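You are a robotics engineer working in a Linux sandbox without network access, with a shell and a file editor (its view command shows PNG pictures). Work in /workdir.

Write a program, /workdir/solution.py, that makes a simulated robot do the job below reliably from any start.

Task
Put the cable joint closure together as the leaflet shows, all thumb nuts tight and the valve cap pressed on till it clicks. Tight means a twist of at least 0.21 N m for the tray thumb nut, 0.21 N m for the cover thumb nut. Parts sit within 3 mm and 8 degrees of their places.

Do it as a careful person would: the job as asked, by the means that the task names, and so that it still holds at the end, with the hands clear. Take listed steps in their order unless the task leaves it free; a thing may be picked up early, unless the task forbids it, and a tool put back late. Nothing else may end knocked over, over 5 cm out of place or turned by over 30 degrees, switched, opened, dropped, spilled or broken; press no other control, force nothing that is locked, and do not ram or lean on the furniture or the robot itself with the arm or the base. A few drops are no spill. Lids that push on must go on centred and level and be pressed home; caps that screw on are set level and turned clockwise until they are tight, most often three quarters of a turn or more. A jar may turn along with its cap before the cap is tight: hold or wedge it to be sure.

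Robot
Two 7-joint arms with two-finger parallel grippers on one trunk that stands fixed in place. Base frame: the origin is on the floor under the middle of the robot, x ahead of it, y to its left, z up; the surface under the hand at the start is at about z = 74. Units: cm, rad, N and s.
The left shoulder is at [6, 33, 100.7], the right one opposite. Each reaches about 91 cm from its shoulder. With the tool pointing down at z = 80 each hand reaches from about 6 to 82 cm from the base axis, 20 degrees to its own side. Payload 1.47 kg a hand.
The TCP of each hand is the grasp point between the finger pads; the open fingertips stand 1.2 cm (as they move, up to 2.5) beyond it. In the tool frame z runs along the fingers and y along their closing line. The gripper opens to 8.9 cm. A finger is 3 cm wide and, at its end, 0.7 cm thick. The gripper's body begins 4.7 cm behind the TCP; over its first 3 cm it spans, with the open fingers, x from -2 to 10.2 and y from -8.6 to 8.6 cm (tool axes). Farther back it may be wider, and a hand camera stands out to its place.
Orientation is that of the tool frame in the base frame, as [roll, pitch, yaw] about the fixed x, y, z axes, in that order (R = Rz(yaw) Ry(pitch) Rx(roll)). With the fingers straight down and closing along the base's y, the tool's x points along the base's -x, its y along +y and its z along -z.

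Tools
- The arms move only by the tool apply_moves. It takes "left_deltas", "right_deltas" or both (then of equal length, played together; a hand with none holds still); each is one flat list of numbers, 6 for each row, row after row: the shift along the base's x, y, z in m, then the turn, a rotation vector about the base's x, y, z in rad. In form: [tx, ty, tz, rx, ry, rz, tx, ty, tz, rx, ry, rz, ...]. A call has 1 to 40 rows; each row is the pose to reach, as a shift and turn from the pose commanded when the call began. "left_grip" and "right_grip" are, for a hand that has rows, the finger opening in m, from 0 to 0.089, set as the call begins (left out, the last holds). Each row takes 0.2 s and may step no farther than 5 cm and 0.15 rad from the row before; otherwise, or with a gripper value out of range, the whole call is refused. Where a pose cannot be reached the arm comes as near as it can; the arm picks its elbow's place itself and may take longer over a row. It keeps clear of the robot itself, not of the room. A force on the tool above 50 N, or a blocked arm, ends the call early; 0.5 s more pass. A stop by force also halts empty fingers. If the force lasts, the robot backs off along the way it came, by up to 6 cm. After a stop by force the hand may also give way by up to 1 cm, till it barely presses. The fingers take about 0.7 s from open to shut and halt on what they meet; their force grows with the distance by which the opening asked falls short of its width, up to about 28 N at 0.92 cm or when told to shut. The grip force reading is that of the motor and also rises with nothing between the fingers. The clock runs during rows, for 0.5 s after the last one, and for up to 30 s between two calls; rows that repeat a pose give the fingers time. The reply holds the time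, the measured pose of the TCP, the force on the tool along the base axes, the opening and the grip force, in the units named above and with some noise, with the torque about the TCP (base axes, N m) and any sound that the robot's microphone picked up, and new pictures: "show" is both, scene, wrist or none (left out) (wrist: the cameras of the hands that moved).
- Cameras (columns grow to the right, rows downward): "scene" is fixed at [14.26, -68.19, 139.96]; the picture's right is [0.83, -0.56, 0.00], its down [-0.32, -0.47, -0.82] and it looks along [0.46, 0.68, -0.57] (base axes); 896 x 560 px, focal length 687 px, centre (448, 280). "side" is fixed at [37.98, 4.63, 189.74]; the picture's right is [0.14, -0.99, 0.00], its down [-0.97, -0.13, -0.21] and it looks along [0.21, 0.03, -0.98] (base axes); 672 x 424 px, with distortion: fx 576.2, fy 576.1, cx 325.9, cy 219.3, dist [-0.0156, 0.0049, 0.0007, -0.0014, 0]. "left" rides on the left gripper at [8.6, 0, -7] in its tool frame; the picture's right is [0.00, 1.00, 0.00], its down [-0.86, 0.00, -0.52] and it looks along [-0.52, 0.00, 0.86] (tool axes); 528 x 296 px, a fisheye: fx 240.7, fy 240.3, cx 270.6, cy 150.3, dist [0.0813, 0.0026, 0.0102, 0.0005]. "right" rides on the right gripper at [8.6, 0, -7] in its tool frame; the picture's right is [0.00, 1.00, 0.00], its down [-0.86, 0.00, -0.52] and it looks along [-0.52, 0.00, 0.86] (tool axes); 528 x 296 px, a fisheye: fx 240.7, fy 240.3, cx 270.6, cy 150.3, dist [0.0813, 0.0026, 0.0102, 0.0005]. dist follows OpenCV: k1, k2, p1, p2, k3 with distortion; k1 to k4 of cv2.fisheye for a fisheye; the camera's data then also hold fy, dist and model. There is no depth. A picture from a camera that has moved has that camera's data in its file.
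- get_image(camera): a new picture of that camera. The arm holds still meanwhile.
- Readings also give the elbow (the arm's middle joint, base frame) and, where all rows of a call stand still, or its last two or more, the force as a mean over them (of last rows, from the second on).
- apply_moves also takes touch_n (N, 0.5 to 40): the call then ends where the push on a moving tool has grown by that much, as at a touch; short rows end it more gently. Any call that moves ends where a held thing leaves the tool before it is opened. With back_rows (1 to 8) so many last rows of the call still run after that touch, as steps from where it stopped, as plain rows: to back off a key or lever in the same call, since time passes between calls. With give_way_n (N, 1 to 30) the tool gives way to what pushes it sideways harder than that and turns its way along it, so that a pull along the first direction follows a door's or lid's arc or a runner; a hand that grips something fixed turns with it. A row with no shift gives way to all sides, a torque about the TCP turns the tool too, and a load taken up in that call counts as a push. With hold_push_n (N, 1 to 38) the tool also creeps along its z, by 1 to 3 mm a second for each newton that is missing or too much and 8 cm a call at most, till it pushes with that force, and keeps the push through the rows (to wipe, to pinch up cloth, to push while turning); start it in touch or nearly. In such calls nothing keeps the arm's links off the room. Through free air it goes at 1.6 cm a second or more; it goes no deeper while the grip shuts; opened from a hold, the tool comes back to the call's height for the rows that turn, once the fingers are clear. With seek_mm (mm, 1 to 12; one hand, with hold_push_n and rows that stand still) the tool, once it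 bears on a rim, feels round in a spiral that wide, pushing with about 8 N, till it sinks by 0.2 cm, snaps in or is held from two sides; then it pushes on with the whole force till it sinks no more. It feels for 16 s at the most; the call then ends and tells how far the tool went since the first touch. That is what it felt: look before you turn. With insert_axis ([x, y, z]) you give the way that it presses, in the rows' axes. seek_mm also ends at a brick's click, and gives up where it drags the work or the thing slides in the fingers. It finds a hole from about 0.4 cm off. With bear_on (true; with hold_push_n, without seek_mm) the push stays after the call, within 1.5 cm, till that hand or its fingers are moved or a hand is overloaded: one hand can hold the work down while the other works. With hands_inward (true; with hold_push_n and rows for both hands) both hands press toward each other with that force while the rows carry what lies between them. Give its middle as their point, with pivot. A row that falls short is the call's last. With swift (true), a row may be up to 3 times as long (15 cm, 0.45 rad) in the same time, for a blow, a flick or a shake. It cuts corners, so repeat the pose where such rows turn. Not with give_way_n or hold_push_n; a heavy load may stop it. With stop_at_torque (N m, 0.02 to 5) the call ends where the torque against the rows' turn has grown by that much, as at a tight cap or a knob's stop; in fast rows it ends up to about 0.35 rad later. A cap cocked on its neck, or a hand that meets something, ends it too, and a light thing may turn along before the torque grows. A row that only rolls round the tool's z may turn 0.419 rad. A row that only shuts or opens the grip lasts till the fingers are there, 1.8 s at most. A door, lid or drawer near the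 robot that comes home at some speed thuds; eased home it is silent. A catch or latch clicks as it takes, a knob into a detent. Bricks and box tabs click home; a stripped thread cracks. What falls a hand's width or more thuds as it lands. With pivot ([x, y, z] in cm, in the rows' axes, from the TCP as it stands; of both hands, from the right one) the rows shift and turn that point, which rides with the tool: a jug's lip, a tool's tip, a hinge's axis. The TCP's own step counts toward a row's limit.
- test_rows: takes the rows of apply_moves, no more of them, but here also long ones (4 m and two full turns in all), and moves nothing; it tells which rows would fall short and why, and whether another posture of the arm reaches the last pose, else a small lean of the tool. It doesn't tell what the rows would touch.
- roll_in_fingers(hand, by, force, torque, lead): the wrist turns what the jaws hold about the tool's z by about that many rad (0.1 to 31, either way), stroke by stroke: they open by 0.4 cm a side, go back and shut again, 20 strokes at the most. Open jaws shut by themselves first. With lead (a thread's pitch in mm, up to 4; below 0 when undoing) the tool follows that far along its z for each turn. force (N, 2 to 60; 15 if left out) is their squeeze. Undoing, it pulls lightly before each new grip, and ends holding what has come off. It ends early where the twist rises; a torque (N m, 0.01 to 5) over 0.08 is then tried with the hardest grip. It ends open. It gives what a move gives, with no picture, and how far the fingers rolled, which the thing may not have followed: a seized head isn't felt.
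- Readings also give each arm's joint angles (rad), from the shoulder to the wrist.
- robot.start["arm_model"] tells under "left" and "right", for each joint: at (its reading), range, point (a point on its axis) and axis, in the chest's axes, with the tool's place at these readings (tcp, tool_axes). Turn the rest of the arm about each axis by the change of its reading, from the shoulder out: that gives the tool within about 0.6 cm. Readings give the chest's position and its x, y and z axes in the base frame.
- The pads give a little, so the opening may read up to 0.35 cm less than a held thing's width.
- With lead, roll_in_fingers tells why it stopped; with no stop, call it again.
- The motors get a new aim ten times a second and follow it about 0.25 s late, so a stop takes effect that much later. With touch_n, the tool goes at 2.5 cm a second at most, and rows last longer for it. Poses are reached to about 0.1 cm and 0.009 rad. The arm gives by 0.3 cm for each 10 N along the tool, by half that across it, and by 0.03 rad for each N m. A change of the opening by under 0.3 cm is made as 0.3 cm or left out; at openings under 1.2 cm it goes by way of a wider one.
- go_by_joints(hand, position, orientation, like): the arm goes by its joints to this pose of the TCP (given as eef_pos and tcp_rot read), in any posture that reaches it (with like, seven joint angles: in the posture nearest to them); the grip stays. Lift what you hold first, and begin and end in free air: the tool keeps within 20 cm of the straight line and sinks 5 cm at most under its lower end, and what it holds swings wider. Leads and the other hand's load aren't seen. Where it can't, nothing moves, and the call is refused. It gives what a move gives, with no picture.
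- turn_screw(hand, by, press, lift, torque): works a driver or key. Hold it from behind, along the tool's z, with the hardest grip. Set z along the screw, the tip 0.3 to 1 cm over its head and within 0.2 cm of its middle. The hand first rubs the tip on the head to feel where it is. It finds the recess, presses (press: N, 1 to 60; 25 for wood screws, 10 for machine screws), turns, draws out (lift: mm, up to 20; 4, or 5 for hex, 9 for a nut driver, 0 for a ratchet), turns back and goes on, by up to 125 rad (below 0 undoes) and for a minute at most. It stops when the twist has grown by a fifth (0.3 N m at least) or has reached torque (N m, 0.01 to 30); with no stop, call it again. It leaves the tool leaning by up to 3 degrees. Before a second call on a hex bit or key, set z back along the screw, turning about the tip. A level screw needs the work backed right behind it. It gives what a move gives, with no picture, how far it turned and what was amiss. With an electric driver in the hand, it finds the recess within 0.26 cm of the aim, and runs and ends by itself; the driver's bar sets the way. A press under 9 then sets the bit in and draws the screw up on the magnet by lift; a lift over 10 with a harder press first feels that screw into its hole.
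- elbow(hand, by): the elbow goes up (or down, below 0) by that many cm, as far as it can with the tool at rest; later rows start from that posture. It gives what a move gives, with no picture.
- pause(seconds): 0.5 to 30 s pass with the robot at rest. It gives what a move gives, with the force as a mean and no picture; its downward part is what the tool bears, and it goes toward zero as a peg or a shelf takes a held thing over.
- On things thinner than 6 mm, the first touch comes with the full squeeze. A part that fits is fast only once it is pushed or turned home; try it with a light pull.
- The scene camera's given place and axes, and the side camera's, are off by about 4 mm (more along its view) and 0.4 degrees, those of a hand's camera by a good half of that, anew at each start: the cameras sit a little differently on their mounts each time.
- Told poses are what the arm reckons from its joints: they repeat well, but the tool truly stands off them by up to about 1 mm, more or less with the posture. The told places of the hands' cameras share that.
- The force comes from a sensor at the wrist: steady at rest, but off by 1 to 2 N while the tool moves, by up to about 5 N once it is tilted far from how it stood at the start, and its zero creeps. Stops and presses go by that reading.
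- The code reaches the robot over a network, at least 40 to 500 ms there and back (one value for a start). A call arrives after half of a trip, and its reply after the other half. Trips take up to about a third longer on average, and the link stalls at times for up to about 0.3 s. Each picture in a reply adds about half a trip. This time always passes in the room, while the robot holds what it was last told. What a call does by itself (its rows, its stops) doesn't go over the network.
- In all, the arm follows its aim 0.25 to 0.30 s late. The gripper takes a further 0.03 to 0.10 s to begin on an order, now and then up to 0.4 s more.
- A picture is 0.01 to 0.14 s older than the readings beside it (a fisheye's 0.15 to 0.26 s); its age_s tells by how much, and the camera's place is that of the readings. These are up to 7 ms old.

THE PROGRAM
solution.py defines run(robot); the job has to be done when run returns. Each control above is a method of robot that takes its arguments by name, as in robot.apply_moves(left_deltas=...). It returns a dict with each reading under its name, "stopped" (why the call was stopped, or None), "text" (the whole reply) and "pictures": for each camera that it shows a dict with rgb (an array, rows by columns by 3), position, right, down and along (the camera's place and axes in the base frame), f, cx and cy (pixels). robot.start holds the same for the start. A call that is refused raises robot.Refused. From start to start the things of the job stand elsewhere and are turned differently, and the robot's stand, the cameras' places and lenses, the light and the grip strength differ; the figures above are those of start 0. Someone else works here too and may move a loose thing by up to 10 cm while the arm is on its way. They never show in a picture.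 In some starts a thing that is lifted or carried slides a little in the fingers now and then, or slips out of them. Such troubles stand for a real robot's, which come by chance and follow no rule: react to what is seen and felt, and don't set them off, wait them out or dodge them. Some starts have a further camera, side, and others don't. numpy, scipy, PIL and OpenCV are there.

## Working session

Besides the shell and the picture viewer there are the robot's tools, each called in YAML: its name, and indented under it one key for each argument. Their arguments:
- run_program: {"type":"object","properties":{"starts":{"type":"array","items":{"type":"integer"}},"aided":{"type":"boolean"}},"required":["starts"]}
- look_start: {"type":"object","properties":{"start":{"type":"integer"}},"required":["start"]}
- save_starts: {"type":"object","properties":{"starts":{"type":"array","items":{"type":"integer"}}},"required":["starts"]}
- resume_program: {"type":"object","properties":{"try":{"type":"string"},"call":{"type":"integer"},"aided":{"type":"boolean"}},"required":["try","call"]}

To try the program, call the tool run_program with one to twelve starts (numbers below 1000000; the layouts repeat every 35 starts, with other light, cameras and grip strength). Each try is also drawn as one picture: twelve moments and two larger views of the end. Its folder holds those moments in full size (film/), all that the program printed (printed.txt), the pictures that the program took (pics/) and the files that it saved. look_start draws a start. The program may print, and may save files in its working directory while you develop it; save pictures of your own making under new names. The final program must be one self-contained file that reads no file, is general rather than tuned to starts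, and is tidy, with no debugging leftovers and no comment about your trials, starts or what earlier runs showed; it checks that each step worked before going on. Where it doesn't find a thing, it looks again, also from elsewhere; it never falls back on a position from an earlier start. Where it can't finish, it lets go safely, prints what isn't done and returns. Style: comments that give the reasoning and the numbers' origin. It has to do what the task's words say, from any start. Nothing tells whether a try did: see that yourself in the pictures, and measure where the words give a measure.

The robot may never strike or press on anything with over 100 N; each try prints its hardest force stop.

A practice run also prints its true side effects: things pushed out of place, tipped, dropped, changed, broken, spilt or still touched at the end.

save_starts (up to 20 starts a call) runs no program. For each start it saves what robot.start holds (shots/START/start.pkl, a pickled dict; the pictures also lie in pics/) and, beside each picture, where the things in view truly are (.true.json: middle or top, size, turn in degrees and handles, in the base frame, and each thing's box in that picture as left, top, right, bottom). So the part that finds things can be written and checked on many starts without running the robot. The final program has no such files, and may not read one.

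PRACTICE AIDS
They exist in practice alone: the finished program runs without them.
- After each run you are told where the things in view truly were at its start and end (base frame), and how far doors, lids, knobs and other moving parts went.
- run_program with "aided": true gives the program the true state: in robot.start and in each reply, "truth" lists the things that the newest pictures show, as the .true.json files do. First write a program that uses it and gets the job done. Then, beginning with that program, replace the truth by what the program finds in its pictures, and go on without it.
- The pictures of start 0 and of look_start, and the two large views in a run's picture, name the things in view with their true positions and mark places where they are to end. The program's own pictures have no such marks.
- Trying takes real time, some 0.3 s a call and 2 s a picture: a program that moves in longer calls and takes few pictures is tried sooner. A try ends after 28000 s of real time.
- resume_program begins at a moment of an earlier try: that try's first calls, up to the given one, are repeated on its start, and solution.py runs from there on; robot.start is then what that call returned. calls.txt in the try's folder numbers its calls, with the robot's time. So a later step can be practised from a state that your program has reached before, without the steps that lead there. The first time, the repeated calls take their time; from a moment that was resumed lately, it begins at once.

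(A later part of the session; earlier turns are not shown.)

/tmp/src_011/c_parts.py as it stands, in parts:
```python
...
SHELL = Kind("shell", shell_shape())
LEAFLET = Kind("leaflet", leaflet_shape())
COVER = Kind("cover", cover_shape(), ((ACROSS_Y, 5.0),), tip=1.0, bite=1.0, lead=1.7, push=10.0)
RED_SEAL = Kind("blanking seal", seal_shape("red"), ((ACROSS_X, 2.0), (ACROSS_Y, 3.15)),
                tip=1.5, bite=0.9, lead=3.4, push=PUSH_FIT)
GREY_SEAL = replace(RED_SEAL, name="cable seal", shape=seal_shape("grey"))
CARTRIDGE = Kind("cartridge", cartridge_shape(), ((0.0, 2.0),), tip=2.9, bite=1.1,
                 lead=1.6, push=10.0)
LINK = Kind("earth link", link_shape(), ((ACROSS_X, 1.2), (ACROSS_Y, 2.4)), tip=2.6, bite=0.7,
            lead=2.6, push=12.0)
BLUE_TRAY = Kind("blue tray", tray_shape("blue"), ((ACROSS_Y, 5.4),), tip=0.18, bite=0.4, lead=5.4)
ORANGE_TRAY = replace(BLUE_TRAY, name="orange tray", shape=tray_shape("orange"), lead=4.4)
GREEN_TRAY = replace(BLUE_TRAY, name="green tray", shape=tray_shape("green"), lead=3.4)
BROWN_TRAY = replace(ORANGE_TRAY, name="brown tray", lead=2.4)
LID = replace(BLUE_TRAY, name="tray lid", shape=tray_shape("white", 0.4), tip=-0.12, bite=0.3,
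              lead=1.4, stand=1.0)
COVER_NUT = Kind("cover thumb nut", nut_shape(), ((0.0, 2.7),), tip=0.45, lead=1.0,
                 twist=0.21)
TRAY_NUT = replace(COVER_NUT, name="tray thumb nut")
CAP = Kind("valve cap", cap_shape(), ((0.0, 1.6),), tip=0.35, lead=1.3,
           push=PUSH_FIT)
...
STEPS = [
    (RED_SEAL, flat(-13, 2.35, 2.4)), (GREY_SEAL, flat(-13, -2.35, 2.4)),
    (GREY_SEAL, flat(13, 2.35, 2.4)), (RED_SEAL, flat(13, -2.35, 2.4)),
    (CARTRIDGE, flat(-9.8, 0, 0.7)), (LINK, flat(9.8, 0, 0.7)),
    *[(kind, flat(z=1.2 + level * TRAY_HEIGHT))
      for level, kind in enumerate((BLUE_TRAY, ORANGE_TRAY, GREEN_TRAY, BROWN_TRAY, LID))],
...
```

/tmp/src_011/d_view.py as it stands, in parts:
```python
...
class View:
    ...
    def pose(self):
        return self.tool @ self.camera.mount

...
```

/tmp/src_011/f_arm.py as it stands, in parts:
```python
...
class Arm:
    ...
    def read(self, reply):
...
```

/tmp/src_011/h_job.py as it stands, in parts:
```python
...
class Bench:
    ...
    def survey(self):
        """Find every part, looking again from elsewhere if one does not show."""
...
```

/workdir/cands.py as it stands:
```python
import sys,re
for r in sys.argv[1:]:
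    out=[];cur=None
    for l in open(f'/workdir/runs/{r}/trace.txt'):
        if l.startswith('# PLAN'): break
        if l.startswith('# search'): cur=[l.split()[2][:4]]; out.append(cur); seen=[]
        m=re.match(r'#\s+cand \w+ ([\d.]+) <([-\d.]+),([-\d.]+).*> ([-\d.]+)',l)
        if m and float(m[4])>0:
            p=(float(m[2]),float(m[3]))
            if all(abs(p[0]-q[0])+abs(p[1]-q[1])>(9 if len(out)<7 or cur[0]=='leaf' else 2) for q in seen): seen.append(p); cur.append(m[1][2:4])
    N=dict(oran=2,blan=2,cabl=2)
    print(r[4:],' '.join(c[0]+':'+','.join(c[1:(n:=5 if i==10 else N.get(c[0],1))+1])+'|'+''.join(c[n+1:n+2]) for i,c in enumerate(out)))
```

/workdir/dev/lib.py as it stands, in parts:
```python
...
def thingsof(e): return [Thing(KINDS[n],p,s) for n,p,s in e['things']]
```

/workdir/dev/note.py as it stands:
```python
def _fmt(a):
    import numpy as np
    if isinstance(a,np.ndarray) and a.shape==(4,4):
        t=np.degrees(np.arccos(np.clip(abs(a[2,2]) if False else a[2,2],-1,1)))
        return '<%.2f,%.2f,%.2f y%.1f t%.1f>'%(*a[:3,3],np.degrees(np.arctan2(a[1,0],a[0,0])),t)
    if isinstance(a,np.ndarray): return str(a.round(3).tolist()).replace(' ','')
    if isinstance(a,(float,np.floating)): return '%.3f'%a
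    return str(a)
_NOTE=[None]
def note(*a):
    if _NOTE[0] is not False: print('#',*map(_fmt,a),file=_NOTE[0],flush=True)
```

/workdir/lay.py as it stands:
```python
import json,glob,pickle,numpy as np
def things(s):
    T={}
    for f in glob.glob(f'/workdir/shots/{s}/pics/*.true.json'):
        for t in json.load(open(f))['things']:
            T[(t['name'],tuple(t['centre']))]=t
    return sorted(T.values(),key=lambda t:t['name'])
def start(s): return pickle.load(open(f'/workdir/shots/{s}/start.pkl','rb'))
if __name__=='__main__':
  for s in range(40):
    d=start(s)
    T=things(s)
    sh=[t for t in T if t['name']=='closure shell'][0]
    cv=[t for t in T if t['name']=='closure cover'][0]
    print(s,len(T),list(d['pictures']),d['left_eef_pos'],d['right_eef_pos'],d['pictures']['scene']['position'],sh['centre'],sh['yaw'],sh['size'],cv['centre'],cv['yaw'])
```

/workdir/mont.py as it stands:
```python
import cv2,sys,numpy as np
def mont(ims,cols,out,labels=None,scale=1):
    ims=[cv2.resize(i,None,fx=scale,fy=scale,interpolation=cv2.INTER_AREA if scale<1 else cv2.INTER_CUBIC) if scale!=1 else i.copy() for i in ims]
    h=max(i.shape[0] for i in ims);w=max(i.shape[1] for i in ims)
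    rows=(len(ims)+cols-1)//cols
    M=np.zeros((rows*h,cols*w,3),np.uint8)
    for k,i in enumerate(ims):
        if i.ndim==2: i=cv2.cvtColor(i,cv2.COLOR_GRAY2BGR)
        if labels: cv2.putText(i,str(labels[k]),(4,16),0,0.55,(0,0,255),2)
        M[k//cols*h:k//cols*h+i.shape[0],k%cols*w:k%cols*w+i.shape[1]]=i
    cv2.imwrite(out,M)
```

run_program:
  starts: [199,200,201,202,203,204,205,206,207,208,209]

```text
start 199: the program ran to its end; ended at 77 s after 20 calls; force stops 0; side effects: none; picture: runs/014_start199/film.png
truly, at the start (base frame, cm): closure shell middle [56.0, -4.0, 77.7], turned -90.0 degrees; cable seal middle [41.1, 0.2, 75.7], turned -168.0 degrees; blanking seal middle [67.8, -5.1, 75.7], turned 90.0 degrees; blanking seal middle [74.7, -14.0, 75.7], turned -68.0 degrees; cable seal middle [52.0, 14.4, 75.7], turned 156.0 degrees; desiccant cartridge middle [57.5, -22.4, 76.3], turned 176.0 degrees; earth link middle [74.4, -5.8, 76.0], turned -162.0 degrees; splice tray middle [50.4, -28.8, 74.5], turned 95.0 degrees; splice tray middle [62.8, -31.6, 74.5], turned 9.0 degrees; splice tray middle [53.1, -52.1, 74.5], turned -42.0 degrees; splice tray middle [31.8, -19.1, 74.5], turned 45.0 degrees; tray lid middle [76.8, -43.5, 75.2], turned -5.0 degrees; closure cover middle [67.7, 30.5, 76.1], turned -1.0 degrees; tray thumb nut middle [68.5, 0.7, 74.8], turned 136.0 degrees; cover thumb nut middle [35.6, -6.4, 74.8], turned -96.0 degrees; cover thumb nut middle [38.1, 16.5, 74.8], turned -165.0 degrees
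truly, at the end (base frame, cm): closure shell middle [56.0, -4.0, 77.7], turned -90.0 degrees; cable seal middle [41.1, 0.2, 75.7], turned -168.0 degrees; blanking seal middle [67.8, -5.1, 75.7], turned 90.0 degrees; blanking seal middle [74.7, -14.0, 75.7], turned -68.0 degrees; cable seal middle [52.0, 14.4, 75.7], turned 156.0 degrees; desiccant cartridge middle [57.5, -22.4, 76.3], turned 176.0 degrees; earth link middle [74.4, -5.8, 76.0], turned -162.0 degrees; splice tray middle [50.4, -28.8, 74.5], turned 95.0 degrees; splice tray middle [62.8, -31.6, 74.5], turned 9.0 degrees; splice tray middle [53.1, -52.1, 74.5], turned -42.0 degrees; splice tray middle [31.8, -19.1, 74.5], turned 45.0 degrees; tray lid middle [76.8, -43.5, 75.2], turned -5.0 degrees; closure cover middle [67.7, 30.5, 76.1], turned -1.0 degrees; tray thumb nut middle [68.5, 0.7, 74.8], turned 136.0 degrees; cover thumb nut middle [35.6, -6.4, 74.8], turned -96.0 degrees; cover thumb nut middle [38.1, 16.5, 74.8], turned -165.0 degrees
Stopped: survey only.
Not fitted: blanking seal.

start 200: the program ran to its end; ended at 78 s after 21 calls; force stops 0; side effects: none; picture: runs/014_start200/film.png
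truly, at the start (base frame, cm): closure shell middle [59.5, -1.2, 77.7], turned -85.0 degrees; cable seal middle [59.8, 25.2, 75.7], turned -134.0 degrees; blanking seal middle [71.5, -4.9, 75.7], turned 6.0 degrees; blanking seal middle [40.8, -17.9, 75.7], turned -127.0 degrees; cable seal middle [50.8, 24.0, 75.7], turned 179.0 degrees; desiccant cartridge middle [75.1, -36.8, 76.3], turned 61.0 degrees; earth link middle [88.3, -34.3, 76.0], turned 9.0 degrees; splice tray middle [50.5, -29.2, 74.5], turned 8.0 degrees; splice tray middle [70.9, -26.4, 74.5], turned 3.0 degrees; splice tray middle [35.6, -37.3, 74.5], turned -80.0 degrees; splice tray middle [53.5, -20.5, 74.5], turned 1.0 degrees; tray lid middle [60.1, -44.1, 75.2], turned 5.0 degrees; closure cover middle [58.9, 38.3, 76.1], turned -3.0 degrees; tray thumb nut middle [62.9, 16.9, 74.8], turned -167.0 degrees; cover thumb nut middle [38.6, 8.7, 74.8], turned -4.0 degrees; cover thumb nut middle [68.8, 16.7, 74.8], turned 79.0 degrees
truly, at the end (base frame, cm): closure shell middle [59.5, -1.2, 77.7], turned -85.0 degrees; cable seal middle [59.8, 25.2, 75.7], turned -134.0 degrees; blanking seal middle [71.5, -4.9, 75.7], turned 6.0 degrees; blanking seal middle [40.8, -17.9, 75.7], turned -127.0 degrees; cable seal middle [50.8, 24.0, 75.7], turned 179.0 degrees; desiccant cartridge middle [75.1, -36.8, 76.3], turned 61.0 degrees; earth link middle [88.3, -34.3, 76.0], turned 9.0 degrees; splice tray middle [50.5, -29.2, 74.5], turned 8.0 degrees; splice tray middle [70.9, -26.4, 74.5], turned 3.0 degrees; splice tray middle [35.6, -37.3, 74.5], turned -80.0 degrees; splice tray middle [53.5, -20.5, 74.5], turned 1.0 degrees; tray lid middle [60.1, -44.1, 75.2], turned 5.0 degrees;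 closure cover middle [58.9, 38.3, 76.1], turned -3.0 degrees; tray thumb nut middle [62.9, 16.9, 74.8], turned -167.0 degrees; cover thumb nut middle [38.6, 8.7, 74.8], turned -4.0 degrees; cover thumb nut middle [68.8, 16.7, 74.8], turned 79.0 degrees
Stopped: survey only.
Not fitted: blanking seal.

start 201: the program ran to its end; ended at 83 s after 21 calls; force stops 0; side effects: none; picture: runs/014_start201/film.png
truly, at the start (base frame, cm): closure shell middle [61.0, -4.0, 77.7], turned -90.0 degrees; cable seal middle [79.1, 5.2, 75.7], turned -41.0 degrees; blanking seal middle [70.0, -25.2, 75.7], turned -91.0 degrees; blanking seal middle [64.3, 19.9, 75.7], turned -126.0 degrees; cable seal middle [44.8, -12.9, 75.7], turned 1.0 degrees; desiccant cartridge middle [72.5, -8.0, 76.3], turned -177.0 degrees; earth link middle [38.2, -10.6, 76.0], turned 170.0 degrees; splice tray middle [50.6, -43.0, 74.5], turned 9.0 degrees; splice tray middle [77.0, -29.2, 74.5], turned -95.0 degrees; splice tray middle [68.4, -53.5, 74.5], turned -136.0 degrees; splice tray middle [57.4, -28.6, 74.5], turned -2.0 degrees; tray lid middle [68.2, -40.9, 75.2], turned -1.0 degrees; closure cover middle [73.2, 32.8, 76.1], turned 1.0 degrees; tray thumb nut middle [78.0, 10.6, 74.8], turned 53.0 degrees; cover thumb nut middle [53.8, 17.8, 74.8], turned 30.0 degrees; cover thumb nut middle [73.7, 16.6, 74.8], turned -129.0 degrees
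truly, at the end (base frame, cm): closure shell middle [61.0, -4.0, 77.7], turned -90.0 degrees; cable seal middle [79.1, 5.2, 75.7], turned -41.0 degrees; blanking seal middle [70.0, -25.2, 75.7], turned -91.0 degrees; blanking seal middle [64.3, 19.9, 75.7], turned -126.0 degrees; cable seal middle [44.8, -12.9, 75.7], turned 1.0 degrees; desiccant cartridge middle [72.5, -8.0, 76.3], turned -177.0 degrees; earth link middle [38.2, -10.6, 76.0], turned 170.0 degrees; splice tray middle [50.6, -43.0, 74.5], turned 9.0 degrees; splice tray middle [77.0, -29.2, 74.5], turned -95.0 degrees; splice tray middle [68.4, -53.5, 74.5], turned -136.0 degrees; splice tray middle [57.4, -28.6, 74.5], turned -2.0 degrees; tray lid middle [68.2, -40.9, 75.2], turned -1.0 degrees; closure cover middle [73.2, 32.8, 76.1], turned 1.0 degrees; tray thumb nut middle [78.0, 10.6, 74.8], turned 53.0 degrees; cover thumb nut middle [53.8, 17.8, 74.8], turned 30.0 degrees; cover thumb nut middle [73.7, 16.6, 74.8], turned -129.0 degrees
Stopped: survey only.
Not fitted: blanking seal.

start 202: the program ran to its end; ended at 75 s after 21 calls; force stops 0; side effects: none; picture: runs/014_start202/film.png
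truly, at the start (base frame, cm): closure shell middle [56.0, -9.0, 77.7], turned -90.0 degrees; cable seal middle [74.8, -19.2, 75.7], turned 24.0 degrees; blanking seal middle [74.4, -7.9, 75.7], turned -4.0 degrees; blanking seal middle [44.5, -15.0, 75.7], turned -84.0 degrees; cable seal middle [46.2, 8.7, 75.7], turned 43.0 degrees; desiccant cartridge middle [71.3, 0.3, 76.3], turned -67.0 degrees; earth link middle [63.4, -27.1, 76.0], turned -84.0 degrees; splice tray middle [41.2, -45.5, 74.5], turned -121.0 degrees; splice tray middle [68.5, -35.1, 74.5], turned -8.0 degrees; splice tray middle [57.0, -57.5, 74.5], turned 3.0 degrees; splice tray middle [46.0, -33.2, 74.5], turned -175.0 degrees; tray lid middle [72.4, -45.6, 75.2], turned -15.0 degrees; closure cover middle [53.7, 26.8, 76.1], turned -9.0 degrees; tray thumb nut middle [72.9, 18.5, 74.8], turned 69.0 degrees; cover thumb nut middle [39.0, 1.2, 74.8], turned 180.0 degrees; cover thumb nut middle [73.5, 10.8, 74.8], turned -42.0 degrees
truly, at the end (base frame, cm): closure shell middle [56.0, -9.0, 77.7], turned -90.0 degrees; cable seal middle [74.8, -19.2, 75.7], turned 24.0 degrees; blanking seal middle [74.4, -7.9, 75.7], turned -4.0 degrees; blanking seal middle [44.5, -15.0, 75.7], turned -84.0 degrees; cable seal middle [46.2, 8.7, 75.7], turned 43.0 degrees; desiccant cartridge middle [71.3, 0.3, 76.3], turned -67.0 degrees; earth link middle [63.4, -27.1, 76.0], turned -84.0 degrees; splice tray middle [41.2, -45.5, 74.5], turned -121.0 degrees; splice tray middle [68.5, -35.1, 74.5], turned -8.0 degrees; splice tray middle [57.0, -57.5, 74.5], turned 3.0 degrees; splice tray middle [46.0, -33.2, 74.5], turned -175.0 degrees; tray lid middle [72.4, -45.6, 75.2], turned -15.0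 degrees; closure cover middle [53.7, 26.8, 76.1], turned -9.0 degrees; tray thumb nut middle [72.9, 18.5, 74.8], turned 69.0 degrees; cover thumb nut middle [39.0, 1.2, 74.8], turned 180.0 degrees; cover thumb nut middle [73.5, 10.8, 74.8], turned -42.0 degrees
Stopped: survey only.
Not fitted: blanking seal.

start 203: the program ran to its end; ended at 72 s after 20 calls; force stops 0; side effects: none; picture: runs/014_start203/film.png
truly, at the start (base frame, cm): closure shell middle [48.0, -0.9, 77.7], turned 175.0 degrees; cable seal middle [65.8, -16.9, 75.7], turned 8.0 degrees; blanking seal middle [74.1, -10.1, 75.7], turned -73.0 degrees; blanking seal middle [57.9, -24.8, 75.7], turned -31.0 degrees; cable seal middle [52.3, -20.4, 75.7], turned 60.0 degrees; desiccant cartridge middle [57.0, -13.6, 76.3], turned -45.0 degrees; earth link middle [79.1, -53.0, 76.0], turned -94.0 degrees; splice tray middle [58.6, -35.5, 74.5], turned -93.0 degrees; splice tray middle [75.0, -34.6, 74.5], turned 1.0 degrees; splice tray middle [47.8, -42.6, 74.5], turned -98.0 degrees; splice tray middle [41.9, -19.1, 74.5], turned -121.0 degrees; tray lid middle [80.1, -42.3, 75.2], turned 5.0 degrees; closure cover middle [57.9, 34.4, 76.1], turned -8.0 degrees; tray thumb nut middle [72.6, 17.7, 74.8], turned 75.0 degrees; cover thumb nut middle [50.5, 14.4, 74.8], turned -61.0 degrees; cover thumb nut middle [36.4, 20.6, 74.8], turned -149.0 degrees
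truly, at the end (base frame, cm): closure shell middle [48.0, -0.9, 77.7], turned 175.0 degrees; cable seal middle [65.8, -16.9, 75.7], turned 8.0 degrees; blanking seal middle [74.1, -10.1, 75.7], turned -73.0 degrees; blanking seal middle [57.9, -24.8, 75.7], turned -31.0 degrees; cable seal middle [52.3, -20.4, 75.7], turned 60.0 degrees; desiccant cartridge middle [57.0, -13.6, 76.3], turned -45.0 degrees; earth link middle [79.1, -53.0, 76.0], turned -94.0 degrees; splice tray middle [58.6, -35.5, 74.5], turned -93.0 degrees; splice tray middle [75.0, -34.6, 74.5], turned 1.0 degrees; splice tray middle [47.8, -42.6, 74.5], turned -98.0 degrees; splice tray middle [41.9, -19.1, 74.5], turned -121.0 degrees; tray lid middle [80.1, -42.3, 75.2], turned 5.0 degrees; closure cover middle [57.9, 34.4, 76.1], turned -8.0 degrees; tray thumb nut middle [72.6, 17.7, 74.8], turned 75.0 degrees; cover thumb nut middle [50.5, 14.4, 74.8], turned -61.0 degrees; cover thumb nut middle [36.4, 20.6, 74.8], turned -149.0 degrees
Stopped: survey only.
Not fitted: blanking seal.

start 204: the program ran to its end; ended at 82 s after 23 calls; force stops 0; side effects: none; picture: runs/014_start204/film.png
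truly, at the start (base frame, cm): closure shell middle [55.3, -7.9, 77.7], turned -90.0 degrees; cable seal middle [64.2, 9.3, 75.7], turned -87.0 degrees; blanking seal middle [51.3, -26.9, 75.7], turned 143.0 degrees; blanking seal middle [39.3, -16.3, 75.7], turned 179.0 degrees; cable seal middle [56.3, 9.1, 75.7], turned -130.0 degrees; desiccant cartridge middle [65.1, -26.1, 76.3], turned -60.0 degrees; earth link middle [60.5, -35.8, 76.0], turned -163.0 degrees; splice tray middle [47.8, -38.9, 74.5], turned -30.0 degrees; splice tray middle [71.2, -38.9, 74.5], turned 1.0 degrees; splice tray middle [64.8, -61.9, 74.5], turned 32.0 degrees; splice tray middle [45.8, -56.2, 74.5], turned -158.0 degrees; tray lid middle [67.4, -48.2, 75.2], turned 2.0 degrees; closure cover middle [58.1, 26.4, 76.1], turned 168.0 degrees; tray thumb nut middle [42.3, 7.5, 74.8], turned -36.0 degrees; cover thumb nut middle [74.4, 5.2, 74.8], turned -45.0 degrees; cover thumb nut middle [70.3, -3.0, 74.8], turned 138.0 degrees
truly, at the end (base frame, cm): closure shell middle [55.3, -7.9, 77.7], turned -90.0 degrees; cable seal middle [64.2, 9.3, 75.7], turned -87.0 degrees; blanking seal middle [51.3, -26.9, 75.7], turned 143.0 degrees; blanking seal middle [39.3, -16.3, 75.7], turned 179.0 degrees; cable seal middle [56.3, 9.1, 75.7], turned -130.0 degrees; desiccant cartridge middle [65.1, -26.1, 76.3], turned -60.0 degrees; earth link middle [60.5, -35.8, 76.0], turned -163.0 degrees; splice tray middle [47.8, -38.9, 74.5], turned -30.0 degrees; splice tray middle [71.2, -38.9, 74.5], turned 1.0 degrees; splice tray middle [64.8, -61.9, 74.5], turned 32.0 degrees; splice tray middle [45.8, -56.2, 74.5], turned -158.0 degrees; tray lid middle [67.4, -48.2, 75.2], turned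 2.0 degrees; closure cover middle [58.1, 26.4, 76.1], turned 168.0 degrees; tray thumb nut middle [42.3, 7.5, 74.8], turned -36.0 degrees; cover thumb nut middle [74.4, 5.2, 74.8], turned -45.0 degrees; cover thumb nut middle [70.3, -3.0, 74.8], turned 138.0 degrees
Stopped: survey only.
Not fitted: blanking seal.

start 205: the program ran to its end; ended at 128 s after 42 calls; force stops 0; side effects: none; picture: runs/014_start205/film.png
truly, at the start (base frame, cm): closure shell middle [56.0, 1.0, 77.7], turned -90.0 degrees; cable seal middle [44.3, 3.5, 75.7], turned 60.0 degrees; blanking seal middle [59.3, -20.2, 75.7], turned 18.0 degrees; blanking seal middle [68.0, 22.6, 75.7], turned 81.0 degrees; cable seal middle [73.4, -0.4, 75.7], turned -65.0 degrees; desiccant cartridge middle [74.1, -17.5, 76.3], turned 61.0 degrees; earth link middle [68.5, -8.1, 76.0], turned -44.0 degrees; splice tray middle [46.1, -23.4, 74.5], turned -7.0 degrees; splice tray middle [77.1, -27.1, 74.5], turned -25.0 degrees; splice tray middle [44.2, -44.1, 74.5], turned 14.0 degrees; splice tray middle [36.5, -9.3, 74.5], turned 161.0 degrees; tray lid middle [69.2, -39.4, 75.2], turned -11.0 degrees; closure cover middle [73.5, 35.0, 76.1], turned 6.0 degrees; tray thumb nut middle [68.5, 16.5, 74.8], turned -153.0 degrees; cover thumb nut middle [74.0, 9.8, 74.8], turned -74.0 degrees; cover thumb nut middle [49.1, 21.5, 74.8], turned 63.0 degrees
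truly, at the end (base frame, cm): closure shell middle [56.0, 1.0, 77.7], turned -90.0 degrees; cable seal middle [44.3, 3.5, 75.7], turned 60.0 degrees; blanking seal middle [59.3, -20.2, 75.7], turned 18.0 degrees; blanking seal middle [68.0, 22.6, 75.7], turned 81.0 degrees; cable seal middle [73.4, -0.4, 75.7], turned -65.0 degrees; desiccant cartridge middle [74.1, -17.5, 76.3], turned 61.0 degrees; earth link middle [68.5, -8.1, 76.0], turned -44.0 degrees; splice tray middle [46.1, -23.4, 74.5], turned -7.0 degrees; splice tray middle [77.1, -27.1, 74.5], turned -25.0 degrees; splice tray middle [44.2, -44.1, 74.5], turned 14.0 degrees; splice tray middle [36.5, -9.3, 74.5], turned 161.0 degrees; tray lid middle [69.2, -39.4, 75.2], turned -11.0 degrees; closure cover middle [73.5, 35.0, 76.1], turned 6.0 degrees; tray thumb nut middle [68.5, 16.5, 74.8], turned -153.0 degrees; cover thumb nut middle [74.0, 9.8, 74.8], turned -74.0 degrees; cover thumb nut middle [49.1, 21.5, 74.8], turned 63.0 degrees
Stopped: survey only.
Not fitted: blanking seal.

start 206: the program ran to its end; ended at 73 s after 20 calls; force stops 0; side effects: none; picture: runs/014_start206/film.png
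truly, at the start (base frame, cm): closure shell middle [57.3, 5.0, 77.7], turned -85.0 degrees; cable seal middle [71.4, 26.1, 75.7], turned 174.0 degrees; blanking seal middle [42.6, 1.3, 75.7], turned -114.0 degrees; blanking seal middle [68.2, -29.6, 75.7], turned 98.0 degrees; cable seal middle [41.9, 10.5, 75.7], turned -10.0 degrees; desiccant cartridge middle [71.3, -11.4, 76.3], turned 136.0 degrees; earth link middle [65.9, -19.8, 76.0], turned 102.0 degrees; splice tray middle [32.7, -16.1, 74.5], turned -82.0 degrees; splice tray middle [65.5, -42.3, 74.5], turned -165.0 degrees; splice tray middle [36.4, -35.1, 74.5], turned 55.0 degrees; splice tray middle [57.7, -20.5, 74.5], turned 98.0 degrees; tray lid middle [82.3, -27.9, 75.2], turned -3.0 degrees; closure cover middle [61.2, 41.7, 76.1], turned 6.0 degrees; tray thumb nut middle [73.6, 18.8, 74.8], turned 129.0 degrees; cover thumb nut middle [31.6, 16.6, 74.8], turned -87.0 degrees; cover thumb nut middle [58.7, 23.8, 74.8], turned 120.0 degrees
truly, at the end (base frame, cm): closure shell middle [57.3, 5.0, 77.7], turned -85.0 degrees; cable seal middle [71.4, 26.1, 75.7], turned 174.0 degrees; blanking seal middle [42.6, 1.3, 75.7], turned -114.0 degrees; blanking seal middle [68.2, -29.6, 75.7], turned 98.0 degrees; cable seal middle [41.9, 10.5, 75.7], turned -10.0 degrees; desiccant cartridge middle [71.3, -11.4, 76.3], turned 136.0 degrees; earth link middle [65.9, -19.8, 76.0], turned 102.0 degrees; splice tray middle [32.7, -16.1, 74.5], turned -82.0 degrees; splice tray middle [65.5, -42.3, 74.5], turned -165.0 degrees; splice tray middle [36.4, -35.1, 74.5], turned 55.0 degrees; splice tray middle [57.7, -20.5, 74.5], turned 98.0 degrees; tray lid middle [82.3, -27.9, 75.2], turned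 -3.0 degrees; closure cover middle [61.2, 41.7, 76.1], turned 6.0 degrees; tray thumb nut middle [73.6, 18.8, 74.8], turned 129.0 degrees; cover thumb nut middle [31.6, 16.6, 74.8], turned -87.0 degrees; cover thumb nut middle [58.7, 23.8, 74.8], turned 120.0 degrees
Stopped: survey only.
Not fitted: blanking seal.

start 207: the program ran to its end; ended at 79 s after 21 calls; force stops 0; side effects: none; picture: runs/014_start207/film.png
truly, at the start (base frame, cm): closure shell middle [56.0, 1.0, 77.7], turned -90.0 degrees; cable seal middle [70.3, 2.1, 75.7], turned 84.0 degrees; blanking seal middle [44.8, -0.4, 75.7], turned 32.0 degrees; blanking seal middle [70.2, -2.6, 75.7], turned 130.0 degrees; cable seal middle [74.3, 9.7, 75.7], turned -179.0 degrees; desiccant cartridge middle [70.2, -11.4, 76.3], turned -26.0 degrees; earth link middle [70.7, -22.9, 76.0], turned 23.0 degrees; splice tray middle [35.5, -25.4, 74.5], turned 31.0 degrees; splice tray middle [57.0, -29.5, 74.5], turned 172.0 degrees; splice tray middle [50.3, -40.0, 74.5], turned 177.0 degrees; splice tray middle [52.6, -21.1, 74.5], turned -3.0 degrees; tray lid middle [79.4, -36.7, 75.2], turned 7.0 degrees; closure cover middle [68.4, 33.3, 76.1], turned 5.0 degrees; tray thumb nut middle [48.4, 17.9, 74.8], turned -76.0 degrees; cover thumb nut middle [57.7, 19.0, 74.8], turned -102.0 degrees; cover thumb nut middle [41.5, 24.5, 74.8], turned 150.0 degrees
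truly, at the end (base frame, cm): closure shell middle [56.0, 1.0, 77.7], turned -90.0 degrees; cable seal middle [70.3, 2.1, 75.7], turned 84.0 degrees; blanking seal middle [44.8, -0.4, 75.7], turned 32.0 degrees; blanking seal middle [70.2, -2.6, 75.7], turned 130.0 degrees; cable seal middle [74.3, 9.7, 75.7], turned -179.0 degrees; desiccant cartridge middle [70.2, -11.4, 76.3], turned -26.0 degrees; earth link middle [70.7, -22.9, 76.0], turned 23.0 degrees; splice tray middle [35.5, -25.4, 74.5], turned 31.0 degrees; splice tray middle [57.0, -29.5, 74.5], turned 172.0 degrees; splice tray middle [50.3, -40.0, 74.5], turned 177.0 degrees; splice tray middle [52.6, -21.1, 74.5], turned -3.0 degrees; tray lid middle [79.4, -36.7, 75.2], turned 7.0 degrees; closure cover middle [68.4, 33.3, 76.1], turned 5.0 degrees; tray thumb nut middle [48.4, 17.9, 74.8], turned -76.0 degrees; cover thumb nut middle [57.7, 19.0, 74.8], turned -102.0 degrees; cover thumb nut middle [41.5, 24.5, 74.8], turned 150.0 degrees
Stopped: survey only.
Not fitted: blanking seal.

start 208: the program ran to its end; ended at 74 s after 21 calls; force stops 0; side effects: none; picture: runs/014_start208/film.png
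truly, at the start (base frame, cm): closure shell middle [48.2, 2.5, 77.7], turned 179.0 degrees; cable seal middle [57.0, 24.4, 75.7], turned 52.0 degrees; blanking seal middle [74.8, -2.6, 75.7], turned -136.0 degrees; blanking seal middle [72.3, 2.7, 75.7], turned 166.0 degrees; cable seal middle [74.6, 16.3, 75.7], turned -77.0 degrees; desiccant cartridge middle [76.4, -24.4, 76.3], turned -92.0 degrees; earth link middle [72.8, -16.4, 76.0], turned 131.0 degrees; splice tray middle [53.2, -26.4, 74.5], turned 13.0 degrees; splice tray middle [80.8, -41.7, 74.5], turned -174.0 degrees; splice tray middle [54.6, -40.0, 74.5], turned -107.0 degrees; splice tray middle [54.1, -12.6, 74.5], turned -13.0 degrees; tray lid middle [86.5, -29.2, 75.2], turned 6.0 degrees; closure cover middle [68.0, 41.9, 76.1], turned 9.0 degrees; tray thumb nut middle [57.9, 16.9, 74.8], turned 13.0 degrees; cover thumb nut middle [71.5, 25.1, 74.8], turned -69.0 degrees; cover thumb nut middle [69.7, 10.8, 74.8], turned -103.0 degrees
truly, at the end (base frame, cm): closure shell middle [48.2, 2.5, 77.7], turned 179.0 degrees; cable seal middle [57.0, 24.4, 75.7], turned 52.0 degrees; blanking seal middle [74.8, -2.6, 75.7], turned -136.0 degrees; blanking seal middle [72.3, 2.7, 75.7], turned 166.0 degrees; cable seal middle [74.6, 16.3, 75.7], turned -77.0 degrees; desiccant cartridge middle [76.4, -24.4, 76.3], turned -92.0 degrees; earth link middle [72.8, -16.4, 76.0], turned 131.0 degrees; splice tray middle [53.2, -26.4, 74.5], turned 13.0 degrees; splice tray middle [80.8, -41.7, 74.5], turned -174.0 degrees; splice tray middle [54.6, -40.0, 74.5], turned -107.0 degrees; splice tray middle [54.1, -12.6, 74.5], turned -13.0 degrees; tray lid middle [86.5, -29.2, 75.2], turned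 6.0 degrees; closure cover middle [68.0, 41.9, 76.1], turned 9.0 degrees; tray thumb nut middle [57.9, 16.9, 74.8], turned 13.0 degrees; cover thumb nut middle [71.5, 25.1, 74.8], turned -69.0 degrees; cover thumb nut middle [69.7, 10.8, 74.8], turned -103.0 degrees
Stopped: survey only.
Not fitted: blanking seal.

start 209: the program ran to its end; ended at 79 s after 22 calls; force stops 0; side effects: none; picture: runs/014_start209/film.png
truly, at the start (base frame, cm): closure shell middle [56.0, -9.0, 77.7], turned -90.0 degrees; cable seal middle [73.4, 1.6, 75.7], turned 8.0 degrees; blanking seal middle [42.0, -17.1, 75.7], turned -66.0 degrees; blanking seal middle [83.0, -37.5, 75.7], turned -138.0 degrees; cable seal middle [42.1, -10.1, 75.7], turned -149.0 degrees; desiccant cartridge middle [33.4, -25.4, 76.3], turned -9.0 degrees; earth link middle [71.5, -19.4, 76.0], turned -57.0 degrees; splice tray middle [45.0, -40.1, 74.5], turned -171.0 degrees; splice tray middle [72.5, -31.5, 74.5], turned 87.0 degrees; splice tray middle [57.1, -48.5, 74.5], turned -92.0 degrees; splice tray middle [52.2, -29.0, 74.5], turned -166.0 degrees; tray lid middle [78.3, -48.2, 75.2], turned -34.0 degrees; closure cover middle [43.8, 25.2, 76.1], turned -1.0 degrees; tray thumb nut middle [62.7, 18.9, 74.8], turned 16.0 degrees; cover thumb nut middle [68.2, -8.7, 74.8], turned -126.0 degrees; cover thumb nut middle [38.9, -3.6, 74.8], turned 73.0 degrees
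truly, at the end (base frame, cm): closure shell middle [56.0, -9.0, 77.7], turned -90.0 degrees; cable seal middle [73.4, 1.6, 75.7], turned 8.0 degrees; blanking seal middle [42.0, -17.1, 75.7], turned -66.0 degrees; blanking seal middle [83.0, -37.5, 75.7], turned -138.0 degrees; cable seal middle [42.1, -10.1, 75.7], turned -149.0 degrees; desiccant cartridge middle [33.4, -25.4, 76.3], turned -9.0 degrees; earth link middle [71.5, -19.4, 76.0], turned -57.0 degrees; splice tray middle [45.0, -40.1, 74.5], turned -171.0 degrees; splice tray middle [72.5, -31.5, 74.5], turned 87.0 degrees; splice tray middle [57.1, -48.5, 74.5], turned -92.0 degrees; splice tray middle [52.2, -29.0, 74.5], turned -166.0 degrees; tray lid middle [78.3, -48.2, 75.2], turned -34.0 degrees; closure cover middle [43.8, 25.2, 76.1], turned -1.0 degrees; tray thumb nut middle [62.7, 18.9, 74.8], turned 16.0 degrees; cover thumb nut middle [68.2, -8.7, 74.8], turned -126.0 degrees; cover thumb nut middle [38.9, -3.6, 74.8], turned 73.0 degrees
Stopped: survey only.
Not fitted: blanking seal.
```

```bash
cd /workdir; cat > survchk.py <<'E'
exec(open('/workdir/dev/lib.py').read())
import lay
KN={'closure shell':[SHELL],'closure cover':[COVER],'blanking seal':[RED_SEAL],'cable seal':[GREY_SEAL],'desiccant cartridge':[CARTRIDGE],'earth link':[LINK],'splice tray':[BLUE_TRAY,ORANGE_TRAY,GREEN_TRAY,BROWN_TRAY],'tray lid':[LID],'tray thumb nut':[TRAY_NUT],'cover thumb nut':[COVER_NUT]}
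from collections import Counter
need=Counter(k.name for k,_ in STEPS)+Counter(['shell','leaflet'])
for d in sorted(glob.glob('/workdir/runs/01[234]_start*')):
    s=int(d.split('start')[1]); S=pickle.load(open(d+'/survey.pkl','rb')); T=thingsof(S)
    miss=need-Counter(t.kind.name for t in T); worst=0
    for t in lay.things(s%35):
        if t['name'] in KN:
            e=min([np.hypot(*(x.pose[:2,3]-t['centre'][:2])) for x in T if x.kind in KN[t['name']]]+[99]); worst=max(worst,e)
    lf=[_fmt(t.pose) for t in T if t.kind is LEAFLET]
    print(s,s%35,'worst %.2f'%worst,dict(miss) or '',*lf, 'cap',[t.pose[:2,3].round() for t in T if t.kind is CAP][0])
E
python3 survchk.py; python3 cands.py $(cd runs; ls -d 01[234]_*) | tail -40 | cut -c1-200
```

```text
175 0 worst 0.16  <83.13,11.23,74.00 y-0.8 t0.0> cap [68. -5.]
176 1 worst 0.14  <78.71,-4.16,74.00 y-1.4 t0.0> cap [ 49. -25.]
177 2 worst 0.18  <78.41,-2.24,74.00 y-0.7 t0.0> cap [ 78. -28.]
178 3 worst 0.16  <77.62,5.43,74.00 y-2.3 t0.0> cap [ 68. -11.]
179 4 worst 0.16  <78.57,5.87,74.00 y-1.5 t0.0> cap [ 43. -12.]
180 5 worst 0.16  <74.47,0.90,74.00 y3.7 t0.0> cap [61. -6.]
181 6 worst 0.18  <76.70,3.83,74.00 y-1.5 t0.0> cap [ 82. -33.]
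182 7 worst 0.16  <78.35,-8.99,74.00 y0.3 t0.0> cap [70.  6.]
183 8 worst 0.19  <77.74,11.36,74.00 y-0.2 t0.0> cap [ 62. -26.]
184 9 worst 0.13  <78.20,6.13,74.00 y0.1 t0.0> cap [ 70. -30.]
185 10 worst 0.14  <78.22,-9.04,74.00 y0.1 t0.0> cap [ 44. -39.]
186 11 worst 0.20  <83.13,-8.94,74.00 y-0.2 t0.0> cap [ 76. -22.]
187 12 worst 0.23  <77.08,-3.70,74.00 y-1.8 t0.0> cap [ 45. -10.]
188 13 worst 0.09  <77.03,-0.72,74.00 y5.0 t0.0> cap [ 60. -16.]
189 14 worst 0.21  <83.26,2.70,74.00 y0.2 t0.0> cap [ 44. -15.]
190 15 worst 0.10  <78.20,11.13,74.00 y-0.0 t0.0> cap [71. 10.]
191 16 worst 0.11  <78.93,-0.07,74.00 y-1.0 t0.0> cap [45.  6.]
192 17 worst 0.13  <77.72,8.65,74.00 y1.4 t0.0> cap [63. -7.]
193 18 worst 0.20  <83.37,-4.15,74.00 y0.4 t0.0> cap [ 69. -21.]
194 19 worst 0.12  <78.45,4.59,74.00 y-0.2 t0.0> cap [52. -9.]
195 20 worst 0.17  <78.90,2.13,74.00 y-1.0 t0.0> cap [74. -1.]
196 21 worst 0.18  <83.14,-9.20,74.00 y0.2 t0.0> cap [78. -3.]
197 22 worst 0.14  <78.20,-9.01,74.00 y0.1 t0.0> cap [69.  5.]
198 23 worst 0.24  <78.10,1.11,74.00 y0.0 t0.0> cap [50. -9.]
199 24 worst 0.33  <78.90,-4.57,74.00 y1.1 t0.0> cap [ 84. -32.]
200 25 worst 0.11  <78.23,4.25,74.00 y-3.0 t0.0> cap [46. -5.]
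201 26 worst 0.16  <103.60,68.88,74.00 y78.7 t0.0> cap [ 77. -11.]
202 27 worst 0.18  <78.27,-9.16,74.00 y0.3 t0.0> cap [ 68. -12.]
203 28 worst 0.17  <78.20,-4.00,74.00 y0.1 t0.0> cap [ 58. -46.]
204 29 worst 0.16  <78.75,-8.93,74.00 y-0.8 t0.0> cap [ 73. -27.]
205 30 worst 0.21  <78.28,-0.12,74.00 y1.8 t0.0> cap [68. 11.]
206 31 worst 0.14  <78.24,5.98,74.00 y0.2 t0.0> cap [ 44. -13.]
207 32 worst 99.00 {'tray thumb nut': 1} <78.86,-1.22,74.00 y1.3 t0.0> cap [ 77. -27.]
208 33 worst 0.15  <83.73,4.54,74.00 y-0.6 t0.0> cap [ 70. -28.]
209 34 worst 0.09  <78.03,-9.97,74.00 y-0.2 t0.0> cap [ 64. -44.]
start175 shel:69|26 cove:83|36 blue:87|20 oran:88,80|42 gree:86| tray:85|34 eart:65|16 leaf:75|57 cart:69|24 blan:79,78|46 cove:87,86,86,84,77|22 valv:89| cabl:71,68|38
start176 shel:76|32 cove:83|36 blue:91|15 oran:88,87|46 gree:88| tray:88|28 eart:78| leaf:84|48 cart:78|44 blan:84,81|54 cove:89,88,88,86,80|39 valv:85| cabl:77,66|
start177 shel:79|28 cove:84|36 blue:87|22 oran:88,87|23 gree:92| tray:83|34 eart:81|08 leaf:74|30 cart:74|43 blan:86,85|52 cove:91,90,89,85,82|43 valv:88| cabl:72,68|44
start178 shel:76|32 cove:84|36 blue:92|16 oran:89,83|31 gree:90| tray:89|30 eart:72|10 leaf:80|33 cart:77|46 blan:82,80|52 cove:88,84,84,82,77|47 valv:90| cabl:75,73|
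start179 shel:72|27 cove:80|31 blue:87| oran:81,80|30 gree:90| tray:84|28 eart:68|10 leaf:76|57 cart:60|47 blan:79,76|54 cove:87,85,83,79,75|42 valv:86| cabl:73,68|
start180 shel:71|26 cove:83|27 blue:89|11 oran:88,82|51 gree:89| tray:78|34 eart:74| leaf:77|48 cart:67|43 blan:77,77|52 cove:87,83,82,82,76|41 valv:87| cabl:67,65|
start181 shel:67|28 cove:83|32 blue:91|14 oran:87,84|44 gree:87| tray:85|30 eart:69| leaf:81|32 cart:65|48 blan:79,77|53 cove:90,88,85,85,75|46 valv:87| cabl:66,66|
start182 shel:72|30 cove:87|30 blue:90|23 oran:86,85| gree:86| tray:83|39 eart:78| leaf:78|63 cart:70|32 blan:80,77|50 cove:86,86,85,84,75|44 valv:86| cabl:68,63|
start183 shel:73|29 cove:83|36 blue:86| oran:86,82|33 gree:88| tray:90|36 eart:76|13 leaf:78|54 cart:74|41 blan:83,75|49 cove:90,88,86,80,80|38 valv:87| cabl:73,69|
start184 shel:70|27 cove:76|36 blue:90|32 oran:86,80|33 gree:88| tray:87|28 eart:73| leaf:78|28 cart:76|41 blan:78,76|53 cove:88,87,85,85,79|40 valv:85| cabl:71,66|
start185 shel:79|30 cove:87|30 blue:83| oran:89,85|19 gree:88| tray:86|40 eart:76|15 leaf:84|53 cart:77| blan:85,81|53 cove:89,87,85,85,78|42 valv:89| cabl:77,72|
start186 shel:63|28 cove:86|34 blue:81|24 oran:88,86| gree:88| tray:79|36 eart:68| leaf:71|34 cart:69|34 blan:83,83|47 cove:86,86,84,83,78|40 valv:87| cabl:70,64|55
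start187 shel:66|24 cove:78|31 blue:85|13 oran:83,83|42 gree:90| tray:86|28 eart:66| leaf:77|48 cart:76|43 blan:81,67|49 cove:86,85,79,78,73|29 valv:87| cabl:70,64|
start188 shel:68|29 cove:86|31 blue:87|14 oran:89,84|16 gree:89| tray:81|28 eart:78|00 leaf:79|28 cart:74|43 blan:83,82|51 cove:86,86,85,84,72|44 valv:89| cabl:76,72|
start189 shel:69|34 cove:81|38 blue:91|15 oran:87,83|29 gree:91| tray:84|39 eart:73| leaf:78|34 cart:74|35 blan:77,69|53 cove:81,80,80,80,76|44 valv:90| cabl:68,61|
start190 shel:54|29 cove:87|37 blue:89|30 oran:83,80|51 gree:88| tray:82|37 eart:76| leaf:75|44 cart:72|39 blan:80,77|53 cove:87,86,85,80,79|31 valv:86| cabl:74,66|
start191 shel:74|27 cove:87|36 blue:87|18 oran:88,85|43 gree:89| tray:85|32 eart:77| leaf:84|40 cart:69|44 blan:88,82|50 cove:90,88,87,87,84|34 valv:90| cabl:71,66|
start192 shel:71|32 cove:83|34 blue:88| oran:87,83|27 gree:91| tray:88|33 eart:72|13 leaf:80|54 cart:77|41 blan:83,79|52 cove:88,87,87,86,79|38 valv:85| cabl:71,66|
start193 shel:71|34 cove:88|39 blue:90|24 oran:89,81|42 gree:92| tray:81|34 eart:77| leaf:81|45 cart:74|33 blan:84,79|53 cove:90,88,88,87,74|40 valv:88| cabl:66,62|
start194 shel:60|32 cove:82|37 blue:85|28 oran:89,86|26 gree:89| tray:81|31 eart:72| leaf:80|37 cart:77|41 blan:81,79|54 cove:89,87,85,84,78|43 valv:88| cabl:73,71|
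start195 shel:73|34 cove:82|28 blue:84|29 oran:90,84|25 gree:94| tray:83|28 eart:79| leaf:82|29 cart:74|45 blan:83,78|53 cove:87,87,83,82,67|43 valv:82| cabl:72,64|
start196 shel:71|31 cove:84|31 blue:84|21 oran:90,84|41 gree:88| tray:84|35 eart:75| leaf:74|41 cart:71|34 blan:85,79|49 cove:89,86,84,83,78|33 valv:87| cabl:69,69|
start197 shel:68|31 cove:85|40 blue:90|15 oran:90,82|32 gree:90| tray:88|34 eart:82| leaf:79|47 cart:78| blan:83,81|49 cove:87,87,86,83,69|40 valv:87| cabl:75,67|
start198 shel:70|29 cove:85|34 blue:91|13 oran:88,86|46 gree:89| tray:87|35 eart:77| leaf:39|26 cart:78|42 blan:80,79|52 cove:90,89,88,84,82|39 valv:90| cabl:75,70| leaf:81|13
start199 shel:66|29 cove:79|34 blue:82|21 oran:80,79|48 gree:83| tray:79|36 eart:71| leaf:79|38 cart:68|40 blan:70,69|55 cove:88,85,79,70,69|37 valv:71| cabl:68,59|39
start200 shel:66|33 cove:81|35 blue:88|18 oran:87,85|45 gree:89| tray:85|35 eart:74|16 leaf:79|38 cart:76|48 blan:85,84|54 cove:87,86,86,83,80|50 valv:88| cabl:71,68|
start201 shel:70|27 cove:81|36 blue:90|22 oran:91,83|40 gree:88| tray:87|29 eart:75| leaf:49|41 cart:72|41 blan:79,78|50 cove:89,87,86,86,68|37 valv:86| cabl:61,57|33
start202 shel:68|28 cove:86|40 blue:86|16 oran:89,84| gree:84| tray:89|37 eart:80| leaf:80|64 cart:74|33 blan:84,81|48 cove:88,85,80,79,74|40 valv:86| cabl:70,60|
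start203 shel:56|27 cove:74|27 blue:86| oran:85,79|39 gree:88| tray:73|31 eart:77| leaf:77|38 cart:72|38 blan:77,72|55 cove:87,86,85,82,79|33 valv:79| cabl:63,59|
start204 shel:70|27 cove:86|44 blue:89|27 oran:90,81|42 gree:89| tray:90|36 eart:78| leaf:82|36 cart:73|33 blan:84,78|50 cove:89,88,87,87,81|35 valv:89| cabl:75,70|
start205 shel:69|31 cove:81|36 blue:90|23 oran:88,87|24 gree:87| tray:81|35 eart:78| leaf:44|35 cart:70|45 blan:75,74|54 cove:88,85,84,82,75|43 valv:81| cabl:70,50| leaf:63|51
start206 shel:63|28 cove:81|39 blue:90| oran:91,88|45 gree:91| tray:80|31 eart:81| leaf:80|41 cart:76|46 blan:83,81|52 cove:87,86,86,82,77|43 valv:88| cabl:74,72|
start207 shel:70|31 cove:75|35 blue:84|20 oran:89,82|48 gree:89| tray:86|36 eart:72| leaf:70|42 cart:69|47 blan:83,79|51 cove:81,80,79,78,75|38 valv:84| cabl:60,57|
start208 shel:76|34 cove:82|39 blue:84|15 oran:88,83|32 gree:89| tray:80|35 eart:74| leaf:77|52 cart:67|36 blan:82,80|52 cove:86,86,85,83,78|38 valv:80| cabl:73,71|
start209 shel:71|28 cove:86|33 blue:89|29 oran:90,84|41 gree:91| tray:88|37 eart:79|14 leaf:78|65 cart:69| blan:80,77|49 cove:90,89,88,86,83|36 valv:87| cabl:66,66|
```

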